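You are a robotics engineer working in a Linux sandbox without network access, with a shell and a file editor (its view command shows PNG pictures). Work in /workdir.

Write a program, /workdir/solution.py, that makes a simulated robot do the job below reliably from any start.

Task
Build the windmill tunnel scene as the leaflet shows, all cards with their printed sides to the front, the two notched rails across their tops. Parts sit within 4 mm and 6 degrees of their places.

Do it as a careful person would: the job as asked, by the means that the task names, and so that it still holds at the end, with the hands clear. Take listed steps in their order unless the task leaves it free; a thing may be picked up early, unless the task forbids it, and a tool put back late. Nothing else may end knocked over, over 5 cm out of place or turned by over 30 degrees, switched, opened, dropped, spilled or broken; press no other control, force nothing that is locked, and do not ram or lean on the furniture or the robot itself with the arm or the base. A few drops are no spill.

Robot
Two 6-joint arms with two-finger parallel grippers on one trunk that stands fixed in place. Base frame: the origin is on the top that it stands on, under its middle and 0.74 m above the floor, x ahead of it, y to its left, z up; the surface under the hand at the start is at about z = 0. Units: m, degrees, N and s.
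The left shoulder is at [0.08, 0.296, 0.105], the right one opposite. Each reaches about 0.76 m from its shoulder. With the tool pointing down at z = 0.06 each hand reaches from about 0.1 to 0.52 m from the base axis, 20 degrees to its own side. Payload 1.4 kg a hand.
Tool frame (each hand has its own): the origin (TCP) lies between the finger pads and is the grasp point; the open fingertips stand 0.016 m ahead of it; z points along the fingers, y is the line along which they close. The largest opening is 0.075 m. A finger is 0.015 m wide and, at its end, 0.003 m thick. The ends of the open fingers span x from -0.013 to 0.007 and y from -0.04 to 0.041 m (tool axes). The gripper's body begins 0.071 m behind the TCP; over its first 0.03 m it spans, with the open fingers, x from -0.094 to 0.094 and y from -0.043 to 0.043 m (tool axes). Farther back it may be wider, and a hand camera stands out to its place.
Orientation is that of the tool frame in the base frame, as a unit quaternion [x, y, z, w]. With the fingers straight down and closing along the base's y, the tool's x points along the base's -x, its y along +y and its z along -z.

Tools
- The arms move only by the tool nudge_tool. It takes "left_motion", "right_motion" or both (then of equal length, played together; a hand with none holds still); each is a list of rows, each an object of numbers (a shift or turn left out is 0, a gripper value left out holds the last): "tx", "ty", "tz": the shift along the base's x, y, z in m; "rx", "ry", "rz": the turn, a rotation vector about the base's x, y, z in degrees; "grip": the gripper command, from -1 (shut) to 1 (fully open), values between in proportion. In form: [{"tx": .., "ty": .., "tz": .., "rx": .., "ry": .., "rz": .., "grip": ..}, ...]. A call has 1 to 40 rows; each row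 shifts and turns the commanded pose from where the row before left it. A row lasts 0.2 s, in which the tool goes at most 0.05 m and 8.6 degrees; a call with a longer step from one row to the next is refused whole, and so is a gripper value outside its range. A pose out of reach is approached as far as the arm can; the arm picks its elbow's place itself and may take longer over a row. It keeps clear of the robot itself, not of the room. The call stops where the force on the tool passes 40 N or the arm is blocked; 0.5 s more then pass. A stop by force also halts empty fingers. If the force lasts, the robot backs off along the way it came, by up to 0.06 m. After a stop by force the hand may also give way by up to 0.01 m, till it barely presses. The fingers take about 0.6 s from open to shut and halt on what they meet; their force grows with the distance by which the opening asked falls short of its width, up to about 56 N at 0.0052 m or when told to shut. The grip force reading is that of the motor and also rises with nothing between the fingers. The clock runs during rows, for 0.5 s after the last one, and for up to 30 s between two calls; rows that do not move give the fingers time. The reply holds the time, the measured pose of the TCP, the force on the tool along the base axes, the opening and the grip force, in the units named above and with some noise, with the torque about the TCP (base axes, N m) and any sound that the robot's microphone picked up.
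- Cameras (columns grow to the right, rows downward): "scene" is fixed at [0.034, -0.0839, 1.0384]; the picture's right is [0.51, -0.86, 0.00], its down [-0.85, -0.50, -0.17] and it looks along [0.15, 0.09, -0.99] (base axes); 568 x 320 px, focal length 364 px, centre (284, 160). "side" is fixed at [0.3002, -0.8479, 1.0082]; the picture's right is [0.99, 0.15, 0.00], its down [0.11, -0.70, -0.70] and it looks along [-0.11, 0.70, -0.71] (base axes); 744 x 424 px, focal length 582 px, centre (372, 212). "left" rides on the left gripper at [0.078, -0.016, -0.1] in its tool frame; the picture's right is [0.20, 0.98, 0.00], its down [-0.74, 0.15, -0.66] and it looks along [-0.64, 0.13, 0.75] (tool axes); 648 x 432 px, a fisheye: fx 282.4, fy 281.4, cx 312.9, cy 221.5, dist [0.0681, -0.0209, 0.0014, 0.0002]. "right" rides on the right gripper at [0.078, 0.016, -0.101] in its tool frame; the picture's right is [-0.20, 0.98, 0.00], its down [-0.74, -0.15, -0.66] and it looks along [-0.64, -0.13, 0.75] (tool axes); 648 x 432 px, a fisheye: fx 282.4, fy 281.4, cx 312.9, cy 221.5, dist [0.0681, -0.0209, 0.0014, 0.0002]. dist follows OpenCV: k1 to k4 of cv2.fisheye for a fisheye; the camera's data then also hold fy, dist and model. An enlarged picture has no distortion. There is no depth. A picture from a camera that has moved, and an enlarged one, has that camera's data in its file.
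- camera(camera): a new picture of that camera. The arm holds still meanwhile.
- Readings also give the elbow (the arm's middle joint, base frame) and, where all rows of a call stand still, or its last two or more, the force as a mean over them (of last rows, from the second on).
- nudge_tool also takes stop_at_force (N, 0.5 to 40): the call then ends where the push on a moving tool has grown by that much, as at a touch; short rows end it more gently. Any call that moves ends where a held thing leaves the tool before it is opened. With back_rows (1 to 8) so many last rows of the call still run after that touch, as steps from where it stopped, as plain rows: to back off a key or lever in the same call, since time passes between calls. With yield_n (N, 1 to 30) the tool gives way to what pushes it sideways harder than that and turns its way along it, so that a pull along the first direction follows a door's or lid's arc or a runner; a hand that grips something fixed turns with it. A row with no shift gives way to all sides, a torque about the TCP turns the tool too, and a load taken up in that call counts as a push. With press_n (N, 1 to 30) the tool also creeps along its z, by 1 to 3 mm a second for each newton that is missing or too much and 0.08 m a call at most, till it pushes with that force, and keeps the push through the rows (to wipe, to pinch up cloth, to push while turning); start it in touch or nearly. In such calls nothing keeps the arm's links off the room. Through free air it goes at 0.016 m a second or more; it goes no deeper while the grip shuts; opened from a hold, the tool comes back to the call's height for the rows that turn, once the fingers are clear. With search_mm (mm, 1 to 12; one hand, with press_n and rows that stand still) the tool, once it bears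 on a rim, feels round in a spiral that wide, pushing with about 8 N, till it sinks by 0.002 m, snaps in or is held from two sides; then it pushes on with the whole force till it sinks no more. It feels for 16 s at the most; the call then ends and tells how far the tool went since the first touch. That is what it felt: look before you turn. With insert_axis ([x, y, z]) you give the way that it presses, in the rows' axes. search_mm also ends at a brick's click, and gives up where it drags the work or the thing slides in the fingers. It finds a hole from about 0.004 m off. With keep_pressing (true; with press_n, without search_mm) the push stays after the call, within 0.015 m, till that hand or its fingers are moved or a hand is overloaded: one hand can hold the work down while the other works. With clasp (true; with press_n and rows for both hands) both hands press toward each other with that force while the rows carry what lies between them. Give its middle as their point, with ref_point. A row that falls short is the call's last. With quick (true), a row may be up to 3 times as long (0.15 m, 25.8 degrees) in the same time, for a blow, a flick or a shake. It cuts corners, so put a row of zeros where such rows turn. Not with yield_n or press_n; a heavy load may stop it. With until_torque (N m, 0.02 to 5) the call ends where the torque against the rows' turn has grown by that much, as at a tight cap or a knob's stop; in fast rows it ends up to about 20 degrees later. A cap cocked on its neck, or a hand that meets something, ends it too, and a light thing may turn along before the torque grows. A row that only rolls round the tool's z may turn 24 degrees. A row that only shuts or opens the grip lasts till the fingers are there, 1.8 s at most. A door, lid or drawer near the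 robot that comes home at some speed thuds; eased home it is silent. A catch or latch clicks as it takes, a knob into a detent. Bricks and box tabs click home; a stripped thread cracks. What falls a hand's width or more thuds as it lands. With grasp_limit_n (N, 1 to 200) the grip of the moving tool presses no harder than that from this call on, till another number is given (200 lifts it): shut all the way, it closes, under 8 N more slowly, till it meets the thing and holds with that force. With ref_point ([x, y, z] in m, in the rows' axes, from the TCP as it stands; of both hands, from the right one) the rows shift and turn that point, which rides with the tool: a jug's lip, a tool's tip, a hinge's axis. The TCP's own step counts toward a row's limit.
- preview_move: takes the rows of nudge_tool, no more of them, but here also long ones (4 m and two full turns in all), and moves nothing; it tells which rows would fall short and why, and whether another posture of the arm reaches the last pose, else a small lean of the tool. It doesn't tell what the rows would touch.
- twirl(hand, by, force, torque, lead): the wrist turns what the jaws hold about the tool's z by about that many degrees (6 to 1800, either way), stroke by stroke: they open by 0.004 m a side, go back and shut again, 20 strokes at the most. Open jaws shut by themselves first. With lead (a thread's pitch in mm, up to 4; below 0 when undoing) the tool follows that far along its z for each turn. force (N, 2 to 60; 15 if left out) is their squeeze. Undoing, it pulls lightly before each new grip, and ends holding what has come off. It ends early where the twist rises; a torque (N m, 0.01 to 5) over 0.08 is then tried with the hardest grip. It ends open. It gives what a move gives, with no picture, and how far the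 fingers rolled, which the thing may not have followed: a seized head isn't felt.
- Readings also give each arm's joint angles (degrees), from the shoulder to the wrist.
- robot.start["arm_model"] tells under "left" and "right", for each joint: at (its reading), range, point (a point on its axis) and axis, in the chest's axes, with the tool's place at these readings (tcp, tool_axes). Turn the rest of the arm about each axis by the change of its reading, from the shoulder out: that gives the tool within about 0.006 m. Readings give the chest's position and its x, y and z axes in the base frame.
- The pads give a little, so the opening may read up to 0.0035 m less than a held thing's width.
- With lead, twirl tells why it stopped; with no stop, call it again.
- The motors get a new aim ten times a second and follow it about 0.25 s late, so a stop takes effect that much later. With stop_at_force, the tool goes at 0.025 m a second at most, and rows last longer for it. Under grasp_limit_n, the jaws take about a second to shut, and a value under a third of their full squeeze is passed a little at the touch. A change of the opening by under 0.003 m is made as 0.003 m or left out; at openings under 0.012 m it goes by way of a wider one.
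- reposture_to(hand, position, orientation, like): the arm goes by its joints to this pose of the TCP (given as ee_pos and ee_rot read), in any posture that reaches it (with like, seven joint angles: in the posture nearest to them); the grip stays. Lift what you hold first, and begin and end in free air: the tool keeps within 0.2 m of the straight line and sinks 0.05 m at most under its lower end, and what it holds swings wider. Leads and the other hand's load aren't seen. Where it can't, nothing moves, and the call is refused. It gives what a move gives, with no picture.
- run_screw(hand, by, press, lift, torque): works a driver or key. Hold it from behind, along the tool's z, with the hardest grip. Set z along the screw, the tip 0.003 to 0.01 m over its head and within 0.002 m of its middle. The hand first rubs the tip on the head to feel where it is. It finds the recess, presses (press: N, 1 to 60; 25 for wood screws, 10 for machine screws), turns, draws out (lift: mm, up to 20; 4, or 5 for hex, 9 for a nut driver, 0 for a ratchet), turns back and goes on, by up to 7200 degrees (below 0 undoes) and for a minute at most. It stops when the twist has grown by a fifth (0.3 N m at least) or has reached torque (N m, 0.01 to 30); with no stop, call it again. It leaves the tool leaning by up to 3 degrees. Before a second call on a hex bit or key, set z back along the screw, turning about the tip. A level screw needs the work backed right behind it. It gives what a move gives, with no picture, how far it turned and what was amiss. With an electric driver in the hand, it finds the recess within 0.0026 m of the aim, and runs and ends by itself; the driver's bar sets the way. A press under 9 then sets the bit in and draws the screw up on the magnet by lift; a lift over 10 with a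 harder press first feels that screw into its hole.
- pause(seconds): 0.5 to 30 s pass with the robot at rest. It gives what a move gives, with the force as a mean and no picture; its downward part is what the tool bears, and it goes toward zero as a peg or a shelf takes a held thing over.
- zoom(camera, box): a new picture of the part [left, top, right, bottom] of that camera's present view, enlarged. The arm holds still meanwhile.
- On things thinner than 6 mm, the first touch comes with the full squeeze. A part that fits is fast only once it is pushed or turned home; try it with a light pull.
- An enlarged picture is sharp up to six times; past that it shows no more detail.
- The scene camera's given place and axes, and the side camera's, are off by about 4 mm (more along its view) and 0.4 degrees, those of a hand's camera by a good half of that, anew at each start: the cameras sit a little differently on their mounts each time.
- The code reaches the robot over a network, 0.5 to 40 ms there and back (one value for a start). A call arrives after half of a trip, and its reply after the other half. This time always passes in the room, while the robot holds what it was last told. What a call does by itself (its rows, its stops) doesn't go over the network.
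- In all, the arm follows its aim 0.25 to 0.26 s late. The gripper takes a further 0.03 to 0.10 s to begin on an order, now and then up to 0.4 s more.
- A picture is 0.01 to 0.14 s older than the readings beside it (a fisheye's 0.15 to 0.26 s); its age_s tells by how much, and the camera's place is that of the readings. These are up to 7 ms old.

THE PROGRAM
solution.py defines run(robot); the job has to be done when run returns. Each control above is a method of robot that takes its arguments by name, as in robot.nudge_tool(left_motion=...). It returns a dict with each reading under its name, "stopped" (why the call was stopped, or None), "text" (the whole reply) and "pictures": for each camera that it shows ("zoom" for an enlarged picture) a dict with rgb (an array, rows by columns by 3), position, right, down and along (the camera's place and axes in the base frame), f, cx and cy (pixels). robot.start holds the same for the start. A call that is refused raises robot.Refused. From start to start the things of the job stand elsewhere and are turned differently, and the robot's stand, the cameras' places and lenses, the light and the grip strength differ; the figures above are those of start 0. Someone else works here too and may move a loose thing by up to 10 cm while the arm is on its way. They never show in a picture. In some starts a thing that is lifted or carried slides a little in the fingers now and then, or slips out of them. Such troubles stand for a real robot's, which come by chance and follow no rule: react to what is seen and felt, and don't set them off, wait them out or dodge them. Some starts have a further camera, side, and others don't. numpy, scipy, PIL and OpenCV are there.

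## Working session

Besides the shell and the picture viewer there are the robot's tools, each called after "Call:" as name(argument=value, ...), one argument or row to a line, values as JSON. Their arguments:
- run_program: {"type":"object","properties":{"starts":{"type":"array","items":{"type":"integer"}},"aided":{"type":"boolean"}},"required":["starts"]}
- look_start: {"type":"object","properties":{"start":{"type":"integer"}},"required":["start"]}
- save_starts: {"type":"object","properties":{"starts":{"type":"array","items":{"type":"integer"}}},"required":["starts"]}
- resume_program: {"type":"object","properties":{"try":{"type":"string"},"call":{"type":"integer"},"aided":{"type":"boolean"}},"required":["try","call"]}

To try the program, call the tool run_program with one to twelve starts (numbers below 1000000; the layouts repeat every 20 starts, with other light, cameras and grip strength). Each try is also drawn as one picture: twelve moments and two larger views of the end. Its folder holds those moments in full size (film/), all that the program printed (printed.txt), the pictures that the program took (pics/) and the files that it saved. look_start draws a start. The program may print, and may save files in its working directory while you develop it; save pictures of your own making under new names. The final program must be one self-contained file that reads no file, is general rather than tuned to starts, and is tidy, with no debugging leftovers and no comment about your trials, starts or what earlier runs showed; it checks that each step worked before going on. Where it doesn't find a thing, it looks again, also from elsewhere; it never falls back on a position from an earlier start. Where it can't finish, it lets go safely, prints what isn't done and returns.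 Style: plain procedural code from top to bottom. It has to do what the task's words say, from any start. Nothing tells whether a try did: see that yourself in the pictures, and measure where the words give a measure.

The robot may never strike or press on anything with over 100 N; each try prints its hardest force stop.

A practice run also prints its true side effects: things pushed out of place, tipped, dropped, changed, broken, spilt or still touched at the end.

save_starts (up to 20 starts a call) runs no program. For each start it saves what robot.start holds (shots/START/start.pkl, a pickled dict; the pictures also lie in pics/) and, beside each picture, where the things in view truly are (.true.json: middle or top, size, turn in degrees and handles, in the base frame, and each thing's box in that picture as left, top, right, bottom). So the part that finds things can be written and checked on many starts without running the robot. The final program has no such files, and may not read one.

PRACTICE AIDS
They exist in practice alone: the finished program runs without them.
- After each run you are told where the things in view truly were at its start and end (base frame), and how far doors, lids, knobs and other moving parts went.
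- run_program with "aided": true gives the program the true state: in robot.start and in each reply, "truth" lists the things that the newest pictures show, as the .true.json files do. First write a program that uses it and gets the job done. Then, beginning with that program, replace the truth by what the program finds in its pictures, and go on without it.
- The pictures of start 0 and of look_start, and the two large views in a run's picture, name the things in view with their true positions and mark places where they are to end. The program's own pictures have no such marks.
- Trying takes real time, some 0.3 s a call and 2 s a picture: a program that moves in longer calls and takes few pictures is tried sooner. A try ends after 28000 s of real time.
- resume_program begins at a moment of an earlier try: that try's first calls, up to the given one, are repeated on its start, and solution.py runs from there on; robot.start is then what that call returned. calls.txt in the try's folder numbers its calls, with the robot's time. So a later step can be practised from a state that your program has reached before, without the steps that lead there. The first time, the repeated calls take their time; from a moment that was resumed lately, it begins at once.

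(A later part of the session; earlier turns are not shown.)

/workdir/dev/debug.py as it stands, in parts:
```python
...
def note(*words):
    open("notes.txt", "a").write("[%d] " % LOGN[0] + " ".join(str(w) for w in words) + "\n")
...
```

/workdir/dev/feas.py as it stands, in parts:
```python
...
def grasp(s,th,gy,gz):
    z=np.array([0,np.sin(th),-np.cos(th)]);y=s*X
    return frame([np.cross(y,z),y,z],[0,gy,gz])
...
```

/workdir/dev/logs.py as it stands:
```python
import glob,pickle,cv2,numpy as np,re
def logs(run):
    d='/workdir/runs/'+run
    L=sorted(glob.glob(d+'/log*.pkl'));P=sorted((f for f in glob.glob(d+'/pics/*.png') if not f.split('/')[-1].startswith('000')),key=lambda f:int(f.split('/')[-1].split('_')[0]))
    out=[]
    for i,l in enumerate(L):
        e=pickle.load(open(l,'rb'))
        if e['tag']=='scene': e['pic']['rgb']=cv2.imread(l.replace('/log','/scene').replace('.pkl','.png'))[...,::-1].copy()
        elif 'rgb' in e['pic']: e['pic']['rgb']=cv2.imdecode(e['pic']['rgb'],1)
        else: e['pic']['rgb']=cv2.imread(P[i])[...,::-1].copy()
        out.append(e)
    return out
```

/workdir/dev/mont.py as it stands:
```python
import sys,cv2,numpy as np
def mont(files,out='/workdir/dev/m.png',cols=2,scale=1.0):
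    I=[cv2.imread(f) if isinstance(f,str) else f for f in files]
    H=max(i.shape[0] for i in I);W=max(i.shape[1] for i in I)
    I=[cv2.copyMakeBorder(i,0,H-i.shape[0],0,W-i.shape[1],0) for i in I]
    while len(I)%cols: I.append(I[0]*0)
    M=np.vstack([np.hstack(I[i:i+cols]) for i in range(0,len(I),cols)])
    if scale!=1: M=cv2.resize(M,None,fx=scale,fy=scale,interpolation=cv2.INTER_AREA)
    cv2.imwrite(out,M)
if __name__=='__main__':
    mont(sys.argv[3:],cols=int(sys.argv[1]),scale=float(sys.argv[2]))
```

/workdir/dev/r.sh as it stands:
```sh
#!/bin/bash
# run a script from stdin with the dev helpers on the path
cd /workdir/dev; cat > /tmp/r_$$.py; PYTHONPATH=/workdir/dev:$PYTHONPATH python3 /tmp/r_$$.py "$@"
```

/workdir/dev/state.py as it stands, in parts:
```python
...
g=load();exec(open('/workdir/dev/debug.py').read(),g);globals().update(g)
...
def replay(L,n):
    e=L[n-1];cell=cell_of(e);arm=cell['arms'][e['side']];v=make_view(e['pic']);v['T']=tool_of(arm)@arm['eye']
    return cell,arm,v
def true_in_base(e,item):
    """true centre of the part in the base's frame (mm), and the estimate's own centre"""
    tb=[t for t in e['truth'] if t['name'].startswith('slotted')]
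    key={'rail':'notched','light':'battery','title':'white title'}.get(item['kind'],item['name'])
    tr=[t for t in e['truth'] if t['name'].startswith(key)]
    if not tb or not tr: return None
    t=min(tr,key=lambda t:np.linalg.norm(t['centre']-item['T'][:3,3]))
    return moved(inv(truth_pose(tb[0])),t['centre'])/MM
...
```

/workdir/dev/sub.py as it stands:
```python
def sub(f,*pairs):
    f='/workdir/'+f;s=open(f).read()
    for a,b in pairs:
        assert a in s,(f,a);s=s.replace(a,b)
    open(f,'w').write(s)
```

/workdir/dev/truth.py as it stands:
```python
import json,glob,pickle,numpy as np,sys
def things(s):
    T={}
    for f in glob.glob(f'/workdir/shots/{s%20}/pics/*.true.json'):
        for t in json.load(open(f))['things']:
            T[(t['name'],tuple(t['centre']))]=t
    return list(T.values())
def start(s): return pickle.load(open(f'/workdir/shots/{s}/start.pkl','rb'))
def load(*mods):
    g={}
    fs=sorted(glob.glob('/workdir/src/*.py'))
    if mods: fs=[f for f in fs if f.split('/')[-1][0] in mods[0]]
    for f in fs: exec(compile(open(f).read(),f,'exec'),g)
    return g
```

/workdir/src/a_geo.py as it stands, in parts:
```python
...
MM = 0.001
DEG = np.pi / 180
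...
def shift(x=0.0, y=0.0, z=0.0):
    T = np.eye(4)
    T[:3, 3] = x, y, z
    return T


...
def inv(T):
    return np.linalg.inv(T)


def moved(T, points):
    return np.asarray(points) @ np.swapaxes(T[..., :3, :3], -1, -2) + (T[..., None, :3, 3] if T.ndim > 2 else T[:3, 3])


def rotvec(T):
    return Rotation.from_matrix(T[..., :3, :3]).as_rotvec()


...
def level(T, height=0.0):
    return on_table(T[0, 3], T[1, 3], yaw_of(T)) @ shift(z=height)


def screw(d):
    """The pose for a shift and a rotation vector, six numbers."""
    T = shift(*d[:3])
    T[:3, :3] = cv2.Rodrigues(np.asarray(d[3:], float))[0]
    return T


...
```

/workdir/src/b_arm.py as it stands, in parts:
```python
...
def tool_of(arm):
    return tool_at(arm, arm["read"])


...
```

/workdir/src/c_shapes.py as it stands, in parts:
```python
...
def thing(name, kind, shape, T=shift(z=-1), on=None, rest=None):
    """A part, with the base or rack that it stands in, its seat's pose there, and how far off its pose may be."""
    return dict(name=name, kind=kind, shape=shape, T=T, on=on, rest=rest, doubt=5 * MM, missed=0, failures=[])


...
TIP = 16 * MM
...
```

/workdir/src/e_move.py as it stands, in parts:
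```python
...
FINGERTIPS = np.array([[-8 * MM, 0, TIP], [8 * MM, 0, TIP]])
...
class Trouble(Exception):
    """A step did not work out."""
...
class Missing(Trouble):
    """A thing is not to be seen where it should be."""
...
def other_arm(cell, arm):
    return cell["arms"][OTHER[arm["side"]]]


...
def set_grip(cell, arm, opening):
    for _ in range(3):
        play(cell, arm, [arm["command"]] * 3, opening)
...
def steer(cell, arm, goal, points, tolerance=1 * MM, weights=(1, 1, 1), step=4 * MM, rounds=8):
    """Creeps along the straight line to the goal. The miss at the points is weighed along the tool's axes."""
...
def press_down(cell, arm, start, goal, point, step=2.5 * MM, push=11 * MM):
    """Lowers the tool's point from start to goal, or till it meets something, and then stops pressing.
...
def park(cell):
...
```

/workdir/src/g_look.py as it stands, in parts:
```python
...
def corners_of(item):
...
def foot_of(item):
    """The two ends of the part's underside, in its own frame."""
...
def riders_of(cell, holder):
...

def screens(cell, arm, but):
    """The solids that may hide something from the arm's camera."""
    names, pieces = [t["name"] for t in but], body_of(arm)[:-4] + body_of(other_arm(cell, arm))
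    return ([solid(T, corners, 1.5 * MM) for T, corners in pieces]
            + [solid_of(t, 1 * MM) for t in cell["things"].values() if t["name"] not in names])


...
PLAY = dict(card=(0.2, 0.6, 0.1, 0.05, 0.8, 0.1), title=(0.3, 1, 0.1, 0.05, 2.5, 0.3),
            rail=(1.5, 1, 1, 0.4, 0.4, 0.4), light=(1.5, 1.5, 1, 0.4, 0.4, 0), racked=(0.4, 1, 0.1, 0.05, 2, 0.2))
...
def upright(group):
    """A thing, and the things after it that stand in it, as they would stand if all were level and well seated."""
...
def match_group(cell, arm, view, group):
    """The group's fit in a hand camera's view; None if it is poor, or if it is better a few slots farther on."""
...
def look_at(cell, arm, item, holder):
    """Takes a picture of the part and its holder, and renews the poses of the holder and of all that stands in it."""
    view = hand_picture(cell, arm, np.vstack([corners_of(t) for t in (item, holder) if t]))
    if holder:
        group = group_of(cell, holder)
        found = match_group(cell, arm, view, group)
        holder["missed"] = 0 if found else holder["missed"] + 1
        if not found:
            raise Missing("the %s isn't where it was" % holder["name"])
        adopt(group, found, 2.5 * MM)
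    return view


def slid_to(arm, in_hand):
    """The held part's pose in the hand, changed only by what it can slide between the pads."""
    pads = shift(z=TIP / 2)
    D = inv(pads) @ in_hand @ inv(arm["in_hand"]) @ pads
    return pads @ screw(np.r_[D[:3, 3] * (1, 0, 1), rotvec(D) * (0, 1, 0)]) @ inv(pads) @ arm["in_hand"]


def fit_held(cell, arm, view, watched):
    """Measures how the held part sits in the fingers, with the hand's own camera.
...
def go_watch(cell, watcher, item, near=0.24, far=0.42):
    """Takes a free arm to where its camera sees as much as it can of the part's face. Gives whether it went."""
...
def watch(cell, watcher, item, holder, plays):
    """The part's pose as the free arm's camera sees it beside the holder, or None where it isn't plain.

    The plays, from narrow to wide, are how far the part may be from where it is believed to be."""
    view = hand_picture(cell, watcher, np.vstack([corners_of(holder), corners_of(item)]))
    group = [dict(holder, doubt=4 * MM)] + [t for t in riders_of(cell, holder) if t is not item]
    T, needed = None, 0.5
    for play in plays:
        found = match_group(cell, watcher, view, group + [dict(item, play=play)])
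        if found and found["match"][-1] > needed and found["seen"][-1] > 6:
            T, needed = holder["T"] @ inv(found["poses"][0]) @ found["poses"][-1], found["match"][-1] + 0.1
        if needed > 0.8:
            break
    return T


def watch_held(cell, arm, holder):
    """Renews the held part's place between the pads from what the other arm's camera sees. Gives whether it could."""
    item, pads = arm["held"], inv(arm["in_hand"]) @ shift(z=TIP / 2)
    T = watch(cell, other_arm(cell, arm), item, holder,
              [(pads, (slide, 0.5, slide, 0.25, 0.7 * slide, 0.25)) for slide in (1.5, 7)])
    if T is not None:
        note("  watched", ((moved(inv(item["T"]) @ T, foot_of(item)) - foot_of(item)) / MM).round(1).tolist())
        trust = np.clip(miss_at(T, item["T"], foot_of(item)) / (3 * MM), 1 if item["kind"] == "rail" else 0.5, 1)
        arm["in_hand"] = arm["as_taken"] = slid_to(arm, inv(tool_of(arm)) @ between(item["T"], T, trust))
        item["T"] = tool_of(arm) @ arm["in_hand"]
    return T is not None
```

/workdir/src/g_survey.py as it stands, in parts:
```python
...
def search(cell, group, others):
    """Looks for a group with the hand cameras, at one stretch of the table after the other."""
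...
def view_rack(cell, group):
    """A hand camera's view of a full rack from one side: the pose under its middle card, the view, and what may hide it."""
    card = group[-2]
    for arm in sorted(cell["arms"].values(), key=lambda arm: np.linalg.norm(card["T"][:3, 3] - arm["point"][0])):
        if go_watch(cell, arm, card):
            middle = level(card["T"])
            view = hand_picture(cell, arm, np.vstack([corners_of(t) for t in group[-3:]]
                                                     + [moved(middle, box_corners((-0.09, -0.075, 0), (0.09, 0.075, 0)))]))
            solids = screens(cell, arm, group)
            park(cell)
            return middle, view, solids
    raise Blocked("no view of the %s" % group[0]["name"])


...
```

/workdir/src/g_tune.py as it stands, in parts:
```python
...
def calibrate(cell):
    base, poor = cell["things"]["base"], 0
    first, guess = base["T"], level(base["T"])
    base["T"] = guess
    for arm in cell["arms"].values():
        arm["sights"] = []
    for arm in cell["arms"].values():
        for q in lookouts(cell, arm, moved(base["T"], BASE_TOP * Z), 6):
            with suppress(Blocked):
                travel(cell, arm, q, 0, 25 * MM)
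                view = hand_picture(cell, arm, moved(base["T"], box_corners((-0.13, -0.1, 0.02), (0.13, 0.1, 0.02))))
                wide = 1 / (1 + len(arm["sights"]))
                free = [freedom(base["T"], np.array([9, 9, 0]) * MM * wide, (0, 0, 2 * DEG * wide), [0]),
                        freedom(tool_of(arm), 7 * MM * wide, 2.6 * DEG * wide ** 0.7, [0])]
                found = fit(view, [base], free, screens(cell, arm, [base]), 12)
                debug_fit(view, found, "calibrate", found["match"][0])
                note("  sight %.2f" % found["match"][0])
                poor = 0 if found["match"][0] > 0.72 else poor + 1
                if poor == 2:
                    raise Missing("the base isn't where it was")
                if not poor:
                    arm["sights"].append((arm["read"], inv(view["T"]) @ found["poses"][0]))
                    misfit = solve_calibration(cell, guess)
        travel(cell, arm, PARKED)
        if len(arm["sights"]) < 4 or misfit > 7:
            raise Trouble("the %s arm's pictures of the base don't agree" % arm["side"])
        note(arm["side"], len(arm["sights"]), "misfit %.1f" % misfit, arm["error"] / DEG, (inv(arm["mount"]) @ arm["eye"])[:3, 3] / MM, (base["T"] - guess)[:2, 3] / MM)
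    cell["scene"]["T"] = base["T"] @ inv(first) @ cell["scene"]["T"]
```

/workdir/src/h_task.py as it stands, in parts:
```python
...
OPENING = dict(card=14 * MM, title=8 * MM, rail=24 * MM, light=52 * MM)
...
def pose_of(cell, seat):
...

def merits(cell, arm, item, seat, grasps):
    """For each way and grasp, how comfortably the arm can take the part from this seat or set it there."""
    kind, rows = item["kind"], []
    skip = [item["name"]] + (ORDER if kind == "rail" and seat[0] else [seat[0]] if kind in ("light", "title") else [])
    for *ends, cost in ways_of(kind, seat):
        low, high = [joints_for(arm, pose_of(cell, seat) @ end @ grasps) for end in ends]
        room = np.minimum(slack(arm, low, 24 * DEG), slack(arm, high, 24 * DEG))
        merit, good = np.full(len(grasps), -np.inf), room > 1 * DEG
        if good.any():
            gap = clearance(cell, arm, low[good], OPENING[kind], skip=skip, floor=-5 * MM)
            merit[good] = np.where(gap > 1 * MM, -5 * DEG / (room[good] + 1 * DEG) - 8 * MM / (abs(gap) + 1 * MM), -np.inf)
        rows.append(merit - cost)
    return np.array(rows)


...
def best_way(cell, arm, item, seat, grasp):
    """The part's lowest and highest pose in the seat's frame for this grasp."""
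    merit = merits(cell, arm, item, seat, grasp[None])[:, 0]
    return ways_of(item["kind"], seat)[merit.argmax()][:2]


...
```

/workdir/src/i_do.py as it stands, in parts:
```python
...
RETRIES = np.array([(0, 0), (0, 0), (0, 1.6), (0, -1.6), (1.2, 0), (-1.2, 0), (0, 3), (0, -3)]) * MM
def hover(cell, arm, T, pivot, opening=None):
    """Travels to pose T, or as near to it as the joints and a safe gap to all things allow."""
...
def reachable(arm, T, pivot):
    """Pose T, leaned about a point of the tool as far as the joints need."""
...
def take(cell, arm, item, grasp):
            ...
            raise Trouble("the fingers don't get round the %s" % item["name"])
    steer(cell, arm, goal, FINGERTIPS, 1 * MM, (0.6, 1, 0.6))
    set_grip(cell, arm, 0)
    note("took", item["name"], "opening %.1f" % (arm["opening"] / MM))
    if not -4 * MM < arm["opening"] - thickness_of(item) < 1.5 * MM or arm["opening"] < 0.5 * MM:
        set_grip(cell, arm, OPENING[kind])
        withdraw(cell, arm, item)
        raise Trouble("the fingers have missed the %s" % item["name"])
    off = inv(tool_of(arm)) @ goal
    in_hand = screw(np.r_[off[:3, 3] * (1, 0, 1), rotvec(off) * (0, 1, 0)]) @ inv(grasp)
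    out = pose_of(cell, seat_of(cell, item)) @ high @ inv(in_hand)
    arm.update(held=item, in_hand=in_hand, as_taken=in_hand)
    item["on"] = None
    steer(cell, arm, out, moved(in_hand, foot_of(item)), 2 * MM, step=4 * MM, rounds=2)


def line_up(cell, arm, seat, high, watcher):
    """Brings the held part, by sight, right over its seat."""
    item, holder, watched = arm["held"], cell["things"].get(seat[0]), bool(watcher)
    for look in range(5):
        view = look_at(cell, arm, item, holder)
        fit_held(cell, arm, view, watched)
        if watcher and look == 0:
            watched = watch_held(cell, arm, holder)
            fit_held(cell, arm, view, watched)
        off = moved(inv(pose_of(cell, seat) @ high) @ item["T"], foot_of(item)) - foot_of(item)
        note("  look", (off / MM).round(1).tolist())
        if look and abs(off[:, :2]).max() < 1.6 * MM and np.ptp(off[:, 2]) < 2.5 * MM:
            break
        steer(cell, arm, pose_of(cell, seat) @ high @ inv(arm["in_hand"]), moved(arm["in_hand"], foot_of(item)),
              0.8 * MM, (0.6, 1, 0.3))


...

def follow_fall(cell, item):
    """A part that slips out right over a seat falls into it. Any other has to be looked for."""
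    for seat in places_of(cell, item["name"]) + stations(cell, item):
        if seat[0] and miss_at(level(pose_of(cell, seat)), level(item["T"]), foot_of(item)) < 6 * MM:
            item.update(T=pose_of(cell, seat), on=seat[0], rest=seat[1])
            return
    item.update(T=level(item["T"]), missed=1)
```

```bash
cd /workdir && for d in runs/02[01]*; do echo -n "$d: "; sed -n '/== rail/,/== title/p' $d/notes.txt | grep " over " | cut -c1-75 | tr '\n' ' '; echo; done
```

```text
runs/020_start40: 
runs/020_start44: [69]   over [[0.4, -0.5, 0.1], [0.4, -0.1, -0.5]] [-0.8  0.3  0.2] [76]   over [[0.1, 0.7, -0.3], [0.1, -0.3, -0.1]] [-0.1 -0.1 -0.4] 
runs/020_start47: [105]   over [[-0.2, 0.2, -0.7], [-0.2, -0.1, -0.4]] [-0.2 -0.1 -0.1] [112]   over [[0.1, 0.5, -0.3], [0.1, 0.6, -0.0]] [-0.2 -0.1  0.1] 
runs/020_start53: [91]   over [[-2.6, -0.0, -0.4], [-2.6, -0.5, -0.6]] [ 0.   0.1 -0.2] [98]   over [[-3.3, -0.4, -0.0], [-3.3, -0.2, -0.4]] [0.2 0.1 0.1] 
runs/021_start40: [66]   over [[0.4, -0.0, -0.2], [0.4, 0.0, -0.6]] [-0.2  0.2  0. ] [73]   over [[-0.0, 0.3, -0.3], [-0.0, 0.1, -0.1]] [-0.2 -0.1 -0.1] 
runs/021_start41: [69]   over [[0.4, 0.0, -0.2], [0.4, -0.5, -0.6]] [-0.1  0.2 -0.2] [76]   over [[-0.5, -0.1, -0.1], [-0.5, -0.4, -0.2]] [ 0.1  0.  -0.1] 
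runs/021_start42: [79]   over [[0.5, 0.5, -0.1], [0.4, -0.2, -0.5]] [ 0.1  0.2 -0.3] [86]   over [[0.1, -0.1, -0.0], [0.1, 0.4, 0.1]] [-0.  -0.1  0.2] 
runs/021_start43: [65]   over [[-0.1, 0.2, -0.2], [-0.1, -0.4, -0.3]] [-0.1  0.1 -0.2] [72]   over [[-0.5, -0.5, -0.4], [-0.5, -0.6, -0.5]] [-0.3  0.  -0. ] 
runs/021_start45: [68]   over [[-0.4, 0.0, 0.0], [-0.4, -0.7, 0.1]] [ 0.3 -0.  -0.3] [75]   over [[0.1, -0.5, -0.3], [0.1, 0.0, -0.3]] [-0.1  0.   0.2] 
runs/021_start53: [78]   over [[0.0, -0.3, -0.5], [0.0, -0.9, -0.4]] [ 0.1 -0.  -0.3] [85]   over [[-0.2, -1.1, 0.0], [-0.2, -0.9, -0.0]] [0.  0.  0.1] 
```

```bash
cd /workdir && python3 dev/ev.py 018_start20 55 | cut -c13-140 | awk '{k=$0; sub(/^[0-9]+ [lr ] /,"",k); if(k!=p)print; p=k}'; python3 dev/ev.py 018_start33 74 | cut -c13-150| awk '{k=$0; sub(/^[0-9]+ [lr ] /,"",k); if(k!=p)print; p=k}'; sed -n '/== title/,$p' runs/018_start33/notes.txt | cut -c1-150
```

```text
056 l cards x -0  0 -0  0  2  1 | light -1,-0,0 t0 WORST 19.0 7
057 l cards x -0  0 -0  0  2 -2 | light -1,-0,0 t0 WORST 2.1 7
061 r cards x -0  0 -0  0  2 -2 | rail-1 0,-1,22 t1 light -1,-0,0 t0 WORST 22.0 8
063 r cards x -0  0 -0  0  2 -2 | rail-1 0,-1,19 t0 light -1,-0,0 t0 WORST 19.0 8
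064 r cards x  0  0 -0  0  0 -0 | rail-1 -1,1,0 t0 light -1,-0,0 t0 WORST 1.4 8
070 l cards x  0  0 -0  0  0 -0 | rail-1 -1,1,0 t0 rail+1 -0,0,19 t0 light -1,-0,0 t0 WORST 19.0 9
071 l cards x  2  2  2  2  2  2 | rail-1 4,1,0 t0 rail+1 4,0,0 t0 light -1,-0,0 t0 WORST 4.4 9
076 r cards x  2  2  2  2  2  2 | rail-1 4,1,0 t0 rail+1 4,0,0 t0 title -2,-0,18 t10 light -1,-0,0 t0 WORST 18.1 10
077 l cards x  2  2  2  2  2  2 | rail-1 4,1,0 t0 rail+1 5,0,0 t0 title -3,1,9 t10 light -1,-0,0 t0 WORST 9.5 10
078 r cards x  2  2  2  2  2  2 | rail-1 4,1,0 t0 rail+1 5,0,0 t0 title -0,-0,0 t0 light -1,-0,0 t0 WORST 4.8 10
075 l cards x  0 -0 -2 -0 -0  2 | rail-1 -7,-11,20 t2 light -1,0,0 t0 WORST 24.1 8
077 l cards x  0 -0 -2 -0 -0  2 | rail-1 -1,-2,20 t1 light -1,0,0 t0 WORST 20.1 8
078 l cards x  0 -0 -2 -0 -0  2 | rail-1 0,-1,17 t0 light -1,0,0 t0 WORST 17.0 8
079 l cards x -2 -0 -2 -0 -0 -0 | rail-1 0,-1,23 t1 light -1,0,0 t0 WORST 23.0 8
081 l cards x -2 -0 -2 -0 -0 -0 | rail-1 0,-0,18 t1 light -1,0,0 t0 WORST 18.0 8
082 l cards x -2 -2 -1 -1 -1 -2 | rail-1 -3,-1,0 t0 light -1,0,0 t0 WORST 3.0 8
088 l cards x -2 -2 -1 -1 -1 -2 | rail-1 -3,-1,0 t0 rail+1 -4,-3,18 t0 light -1,0,0 t0 WORST 18.7 9
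089 l cards x -2 -2 -1 -1 -1 -2 | rail-1 -3,-1,0 t0 rail+1 -2,-0,20 t0 light -1,0,0 t0 WORST 20.1 9
090 l cards x -2 -2 -3 -2 -2 -1 | rail-1 -3,-4,3 t16 rail+1 -5,-4,14 t2 light -1,0,0 t0 WORST 15.4 9
092 r cards x -2 -2 -3 -3 -2 -1 | rail-1 -4,-4,3 t16 rail+1 -5,-5,13 t8 light -1,0,0 t0 WORST 14.8 9
095 r cards x -2 -2 -3 -3 -2 -1 | rail-1 -4,-4,3 t16 rail+1 -5,-5,13 t8 title -5,-1,20 t11 light -1,0,0 t0 WORST 20.5 10
096 l cards x -2 -2 -2 -2 -1 -1 | rail-1 -3,-4,3 t15 rail+1 -4,-5,14 t8 title -3,-2,10 t11 light -1,0,0 t0 WORST 15.4 10
097 r cards x -2 -2 -3 -3 -2 -2 | rail-1 -4,-4,3 t15 rail+1 -5,-5,13 t8 title 0,-1,0 t0 light -1,0,0 t0 WORST 14.8 10
[91] == title right merit -2.4 0.0 base [-95.   0.] [ 0.   0.3 -0.9] [ 0.  9. 27.]
[92]   found title 0.76 [-0.   0.8  0.2]
[92] took title opening 1.4
[92]   watch seen 0.89 facing 0.71 [109.  -32.6 118.7  83.3 137.5  82. ] True
[92] cut short: None ['left hand out of reach, approached as far as the arm can: row 6 (row 6: joint 4 at its end (1 is at the shoulder); short by 0.0
[92]   watch seen 0.89 facing 0.67 [ 96.2 -49.6 124.6  73.8 130.3  78.9] True
[92] cut short: None ['left hand out of reach, approached as far as the arm can: row 2 (row 2: joint 4 at its end (1 is at the shoulder); short by 0.0
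[92]   watch seen 0.89 facing 0.65 [100.2 -46.6 121.7  77.4 131.8  71.7] True
[94]   look [[3.6, -7.5, 8.9], [3.1, -7.5, 8.1]]
[95]   look [[-0.9, 1.1, -0.0], [-0.8, 1.1, 0.4]]
[95]   left -1.7
[96]   over [[-0.3, 0.1, 11.9], [-0.1, 0.1, 11.9]] [  0.  -10.   -0.2]
[97]   set title match 0.82 [0.1 0.5 0. ] [-0.   1.6 -0.1]
[98]   over [[0.2, 0.2, 0.9], [0.1, 0.2, 1.0]] [0.1 0.4 0. ]
```

```bash
cd /workdir && dev/r.sh <<'E'
from state import *
import os,re;os.chdir('/tmp')
g['note']=g['debug_fit']=lambda *a:0
for d in sorted(glob.glob('/workdir/runs/02[01]*')):
    run=d.split('/')[-1];L=logs(run);N=[l for l in open(d+'/notes.txt').read().split('\n') if 'quality' not in l and 'ALIAS' not in l];row=[]
    for i,l in enumerate(N):
        if '  set ' not in l: continue
        n=int(l[1:l.index(']')])+1;name=re.search(r'set (.*) match',l).group(1)
        cell,arm,v=replay(L,n);item=cell['things'][name]
        if item['on']!='base': continue
        base=cell['things']['base'];G=[dict(base,doubt=.004)]+[t for t in riders_of(cell,base) if t is not item]
        f=match_group(cell,arm,v,G+[dict(item,play=(np.eye(4),PLAY[item['kind']]))])
        row.append('%s %.2f/%d'%(name[:2],f['match'][-1],f['seen'][-1]) if f else name[:2]+' None')
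    print(run,' '.join(row),flush=True)
E
```

```text
020_start40 li 0.91/15 bl 0.73/43 re 0.54/46 gr 0.73/45 ye 0.69/46 pi 0.74/46
020_start44 li 0.87/16 bl 0.70/44 re 0.78/42 gr 0.65/46 ye 0.76/46 pi 0.76/46 cr 0.82/46 ra 0.84/36 ra 0.87/33 ti 0.82/16
020_start47 li 0.90/14 bl 0.83/46 re 0.84/29 re 0.77/34 gr 0.84/39 gr 0.77/40 ye 0.71/37 pi 0.78/39 pi 0.75/44 cr 0.77/43 ra 0.68/30 ra 0.85/33 ti 0.80/16
020_start53 li 0.60/16 bl 0.73/47 re 0.70/42 gr 0.83/46 ye 0.75/47 pi 0.79/47 cr 0.76/46 ra 0.73/28 ra 0.89/33 ti 0.79/15
021_start40 li 0.87/15 bl 0.70/47 re 0.55/45 gr 0.71/46 ye 0.71/46 pi 0.68/46 cr 0.82/46 ra 0.78/34 ra 0.84/27 ti 0.88/20
021_start41 li 0.92/15 bl 0.92/41 re 0.72/44 gr 0.81/47 ye 0.82/46 pi 0.90/45 cr 0.85/46 ra 0.88/35 ra 0.90/33 ti 0.88/16
021_start42 li 0.87/15 bl 0.72/44 re 0.78/38 gr 0.70/47 ye 0.79/46 pi 0.73/41 cr 0.79/42 ra 0.82/33 ra 0.85/35 ti 0.81/15
021_start43 li 0.88/15 bl 0.75/42 re 0.70/47 gr 0.87/44 ye 0.82/43 pi 0.86/29 cr 0.83/46 ra 0.86/31 ra 0.89/36 ti 0.45/20
021_start45 li 0.73/15 bl 0.76/46 re 0.63/45 gr 0.83/44 ye 0.85/47 pi 0.77/42 cr 0.89/46 ra 0.82/33 ra 0.76/32 ti 0.80/16
021_start53 li 0.88/16 bl 0.74/47 re 0.77/40 gr 0.84/46 ye 0.77/46 pi 0.79/47 cr 0.81/44 ra 0.76/30 ra 0.88/33 ti 0.78/17
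```

```bash
cd /workdir && dev/r.sh <<'E'
from sub import sub
sub('src/h_task.py',
('''def merits(cell, arm, item, seat, grasps):
    """For each way and grasp, how comfortably the arm can take the part from this seat or set it there."""''',
'''def merits(cell, arm, item, seat, grasps, spare=1):
    """For each way and grasp, how comfortably the arm can take the part from this seat or set it there.

    It has to have so many degrees and millimetres to spare."""'''),
('room > 1 * DEG\n','room > spare * DEG\n'),
('''            merit[good] = np.where(gap > 1 * MM, -5 * DEG / (room[good] + 1 * DEG) - 8 * MM / (abs(gap) + 1 * MM), -np.inf)
''','''            tight = 5 / (np.maximum(room[good] / DEG, 0) + 1) + 8 / (np.maximum(gap / MM, 0) + 1) - np.minimum(gap / MM, 0)
            merit[good] = np.where(gap > spare * MM, -tight, -np.inf)
'''),
('''    merit = merits(cell, arm, item, seat, grasp[None])[:, 0]
''','''    merit = merits(cell, arm, item, seat, grasp[None], -2.5)[:, 0]
    if not np.isfinite(merit.max()):
        raise Trouble("no room for the hand with this grasp of the %s" % item["name"])
'''))
sub('src/c_shapes.py',('missed=0, failures=[])','missed=0, failures=[],\n                home=False)'))
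s=open('/workdir/src/i_do.py').read()
a=s.index('def line_up');b=s.index('def follow_fall')
s=s[:a]+'''def line_up(cell, arm, seat, offset, watcher):
    """Brings the held part, by sight, right over its seat. Gives its lowest and highest pose on the way in."""
    item, holder, watched = arm["held"], cell["things"].get(seat[0]), False
    for look in range(5):
        view = look_at(cell, arm, item, holder)
        fit_held(cell, arm, view, bool(watcher) and (watched or look == 0))
        if look == 0:
            if watcher:
                watched = watch_held(cell, arm, holder)
                fit_held(cell, arm, view, watched)
            low, high = best_way(cell, arm, item, seat, inv(arm["in_hand"]))
        goal = pose_of(cell, seat) @ offset @ high
        off = moved(inv(goal) @ item["T"], foot_of(item)) - foot_of(item)
        note("  look", (off / MM).round(1).tolist())
        if look and abs(off[:, :2]).max() < 1.6 * MM and np.ptp(off[:, 2]) < 2.5 * MM:
            break
        steer(cell, arm, goal @ inv(arm["in_hand"]), moved(arm["in_hand"], foot_of(item)), 0.8 * MM, (0.6, 1, 0.3))
    return low, high


def seen_in_seat(cell, watcher, item, seat, *spreads):
    """The part's pose in its seat's frame, as a free arm's camera sees it; None where it isn't plain."""
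    middle = shift(z=item["shape"]["high"][2] / 2)
    T = watch(cell, watcher, item, cell["things"][seat[0]], [(middle if i else np.eye(4), s) for i, s in enumerate(spreads)])
    if T is not None:
        note("  over", ((moved(inv(pose_of(cell, seat)) @ T, foot_of(item)) - foot_of(item)) / MM).round(1).tolist(), rotvec(inv(pose_of(cell, seat)) @ T) / DEG)
        return inv(pose_of(cell, seat)) @ T


def lower_into(cell, arm, seat, watcher):
    """Lines the held part up and lowers it into its seat; lifts it and tries again where it doesn't go in."""
    item = arm["held"]
    tool_for = lambda T: pose_of(cell, seat) @ T @ inv(arm["in_hand"])
    for across, along in RETRIES:
        offset = shift(across, along) if item["kind"] != "rail" else shift(along, across)
        low, high = line_up(cell, arm, seat, offset, watcher)
        left = press_down(cell, arm, tool_for(offset @ high), tool_for(shift(z=-2 * MM) @ low), arm["in_hand"][:3, 3]) - 2 * MM
        note("  left %.1f" % (left / MM))
        if watcher and item["kind"] == "title":                     # it may have been pushed up between the pads
            if (seen := seen_in_seat(cell, watcher, item, seat, (0.7, 1.2, 3, 2, 1, 0.5))) is not None:
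                left = max(left, moved(seen, foot_of(item))[:, 2].max() - low[2, 3] - 0.5 * MM)
        if left < (6 * MM if item["kind"] == "light" else max(0.4 * (high[2, 3] - low[2, 3] - 4 * MM), 1.5 * MM)):
            return
        steer(cell, arm, tool_for(shift(z=4 * MM) @ high), moved(arm["in_hand"], foot_of(item)), 2 * MM, rounds=3)
    raise Trouble("the %s doesn't go into its place" % item["name"])


def draw_upright(cell, arm, watcher, rail, seat):
    """The cards may all lean one way in their slots. The rail, still in the fingers, draws them upright."""
    for _ in range(4):
        seen = seen_in_seat(cell, watcher, rail, seat, (3, 1, 1, 0.4, 0.4, 0.4))
        if seen is None or abs(seen[0, 3]) < 1 * MM:
            break
        note("  UPRIGHT", seen[0, 3] / MM)
        steer(cell, arm, shift(*-seen[0, 3] * pose_of(cell, seat)[:3, 0]) @ tool_of(arm), FINGERTIPS, 0.8 * MM, (1, 0.5, 0.5),
              2 * MM, 4)


def withdraw(cell, arm, item):
    """Draws the open fingers up off the part."""
    rise = max(corners_of(item)[:, 2].max() - moved(tool_of(arm), TIP * Z)[2], 0) + 8 * MM
    steer(cell, arm, reachable(arm, shift(z=rise) @ tool_of(arm), TIP * Z), FINGERTIPS, 3 * MM, step=5 * MM, rounds=2)


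# How far a part may be from its seat when it hasn't gone home: in mm and degrees, like PLAY.
AMISS = dict(card=(0.7, 2, 5, 2.5, 2.5, 0.5), title=(1, 4, 5, 9, 4, 0.5), rail=(3, 3, 6, 7, 3, 1), light=(4, 4, 4, 6, 6, 0))


def check_seat(cell, item, watcher=None):
    """Makes sure that a part stands all the way down in its place on the base, looking from elsewhere if need be."""
    kind, seat, item["home"] = item["kind"], ("base", item["place"]), False
    for arm, distance in [(watcher, None)] * bool(watcher) + [(arm, d) for d in (0.28, 0.22) for arm in nearest_arms(cell, item)]:
        if distance:
            park(cell)
        if distance is None or go_watch(cell, arm, item, distance, distance + 0.06):
            if (seen := seen_in_seat(cell, arm, item, seat, PLAY[kind], AMISS[kind])) is not None:
                item["home"] = (abs(moved(seen, foot_of(item)) - foot_of(item)) < (2.5 * MM if kind == "rail" else 4 * MM, 4 * MM, 3.5 * MM)).all()
                if not item["home"]:
                    item.update(T=pose_of(cell, seat) @ seen, rest=seat[1] @ seen)
                    raise Trouble("the %s isn't all the way home" % item["name"])
                return
    item.update(T=level(item["T"]), on=None, missed=1)
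    raise Missing("the %s isn't to be seen in its place" % item["name"])


def set_down(cell, arm, seat):
    """Sets the held part into the seat. Gives the other arm if that has it in view."""
    item, watcher = arm["held"], other_arm(cell, arm)
    T = shift(z=11 * MM) @ pose_of(cell, seat) @ best_way(cell, arm, item, seat, inv(arm["in_hand"]))[1]
    hover(cell, arm, T @ inv(arm["in_hand"]), T[:3, 3])
    if not seat[0] or item["kind"] == "light" or not go_watch(cell, watcher, item):
        watcher = None
    lower_into(cell, arm, seat, watcher)
    arm["held"] = None
    item.update(T=pose_of(cell, seat), on=seat[0], rest=seat[1], failures=[])
    if item["kind"] == "rail" and seat[0]:
        draw_upright(cell, arm, watcher or arm, item, seat)
    set_grip(cell, arm, OPENING[item["kind"]])
    withdraw(cell, arm, item)
    look_at(cell, arm, item, cell["things"][seat[0] or item["name"]])
    note("  set", item["name"], "match %.2f" % item["match"], (inv(pose_of(cell, seat)) @ item["T"])[:3, 3] / MM, rotvec(inv(pose_of(cell, seat)) @ item["T"]) / DEG)
    return watcher


'''+s[b:]
open('/workdir/src/i_do.py','w').write(s)
sub('src/i_do.py',('''    off = inv(tool_of(arm)) @ goal
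    in_hand = screw(np.r_[off[:3, 3] * (1, 0, 1), rotvec(off) * (0, 1, 0)]) @ inv(grasp)
''','''    in_hand = slid_to(inv(grasp), inv(tool_of(arm)) @ item["T"])
'''))
sub('src/g_look.py',('''def slid_to(arm, in_hand):
    """The held part's pose in the hand, changed only by what it can slide between the pads."""
    pads = shift(z=TIP / 2)
    D = inv(pads) @ in_hand @ inv(arm["in_hand"]) @ pads
    return pads @ screw(np.r_[D[:3, 3] * (1, 0, 1), rotvec(D) * (0, 1, 0)]) @ inv(pads) @ arm["in_hand"]
''','''def slid_to(old, new):
    """A held part's new pose in the hand, changed from the old one only by what it can slide between the pads."""
    pads = shift(z=TIP / 2)
    D = inv(pads) @ new @ inv(old) @ pads
    return pads @ screw(np.r_[D[:3, 3] * (1, 0, 1), rotvec(D) * (0, 1, 0)]) @ inv(pads) @ old
'''),('slid_to(arm, inv(tool_of','slid_to(arm["in_hand"], inv(tool_of'),
('''def screens(''','''def nearest_arms(cell, item):
    return sorted(cell["arms"].values(), key=lambda arm: np.linalg.norm(item["T"][:3, 3] - arm["point"][0]))


def screens('''),
('''    T, needed = None, 0.5
''','''    T, needed = None, 0.6 if item["kind"] in ("title", "rail") else 0.48
'''))
sub('src/g_survey.py',('''sorted(cell["arms"].values(), key=lambda arm: np.linalg.norm(card["T"][:3, 3] - arm["point"][0]))''','nearest_arms(cell, card)'))
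E
cat src/j_run.py | sed -n 1,30p >/dev/null; dev/r.sh <<'E'
from state import *
import os,re;os.chdir('/tmp')
g['debug_fit']=lambda *a:0
for run,n,name in (('021_start43',95,'title'),('018_start33',91,'rail 1'),('018_start33',91,'rail 2')):
    L=logs(run);cell,arm,v=replay(L,n);item=cell['things'][name];g['hand_picture']=lambda *a:v
    print(run,name,true_in_base(L[n-1],item),arm['side'])
    seen_in_seat(cell,arm,item,('base',item['rest']),PLAY[item['kind']],AMISS[item['kind']])
E
```

```text
021_start43 title [-94.8   7.   34. ] right
  quality 0.72 base
  quality 0.72 base
018_start33 rail 1 [-14.2 -48.8 124. ] right
  quality 0.62 base
  quality 0.66 base
  over [[4.0, 6.9, 4.3], [4.0, 7.7, 4.6]] [15.1 -0.1  0.4]
018_start33 rail 2 [-15.8  40.9 135. ] right
  quality 0.59 base
  quality 0.66 base
  over [[-2.8, 1.0, 12.5], [-2.8, -2.3, 13.5]] [ 3.2 -0.4 -1.4]
```

```bash
cd /workdir && ls && wc -l src/*.py dev/debug.py
```

```text
build.sh
dev
pics
runs
shots
solution.py
src
start0
   89 src/a_geo.py
   81 src/b_arm.py
  151 src/c_shapes.py
  246 src/d_fit.py
  387 src/e_move.py
  194 src/g_look.py
  191 src/g_survey.py
   74 src/g_tune.py
  157 src/h_task.py
  174 src/i_do.py
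   79 src/j_run.py
   58 dev/debug.py
 1881 total
```

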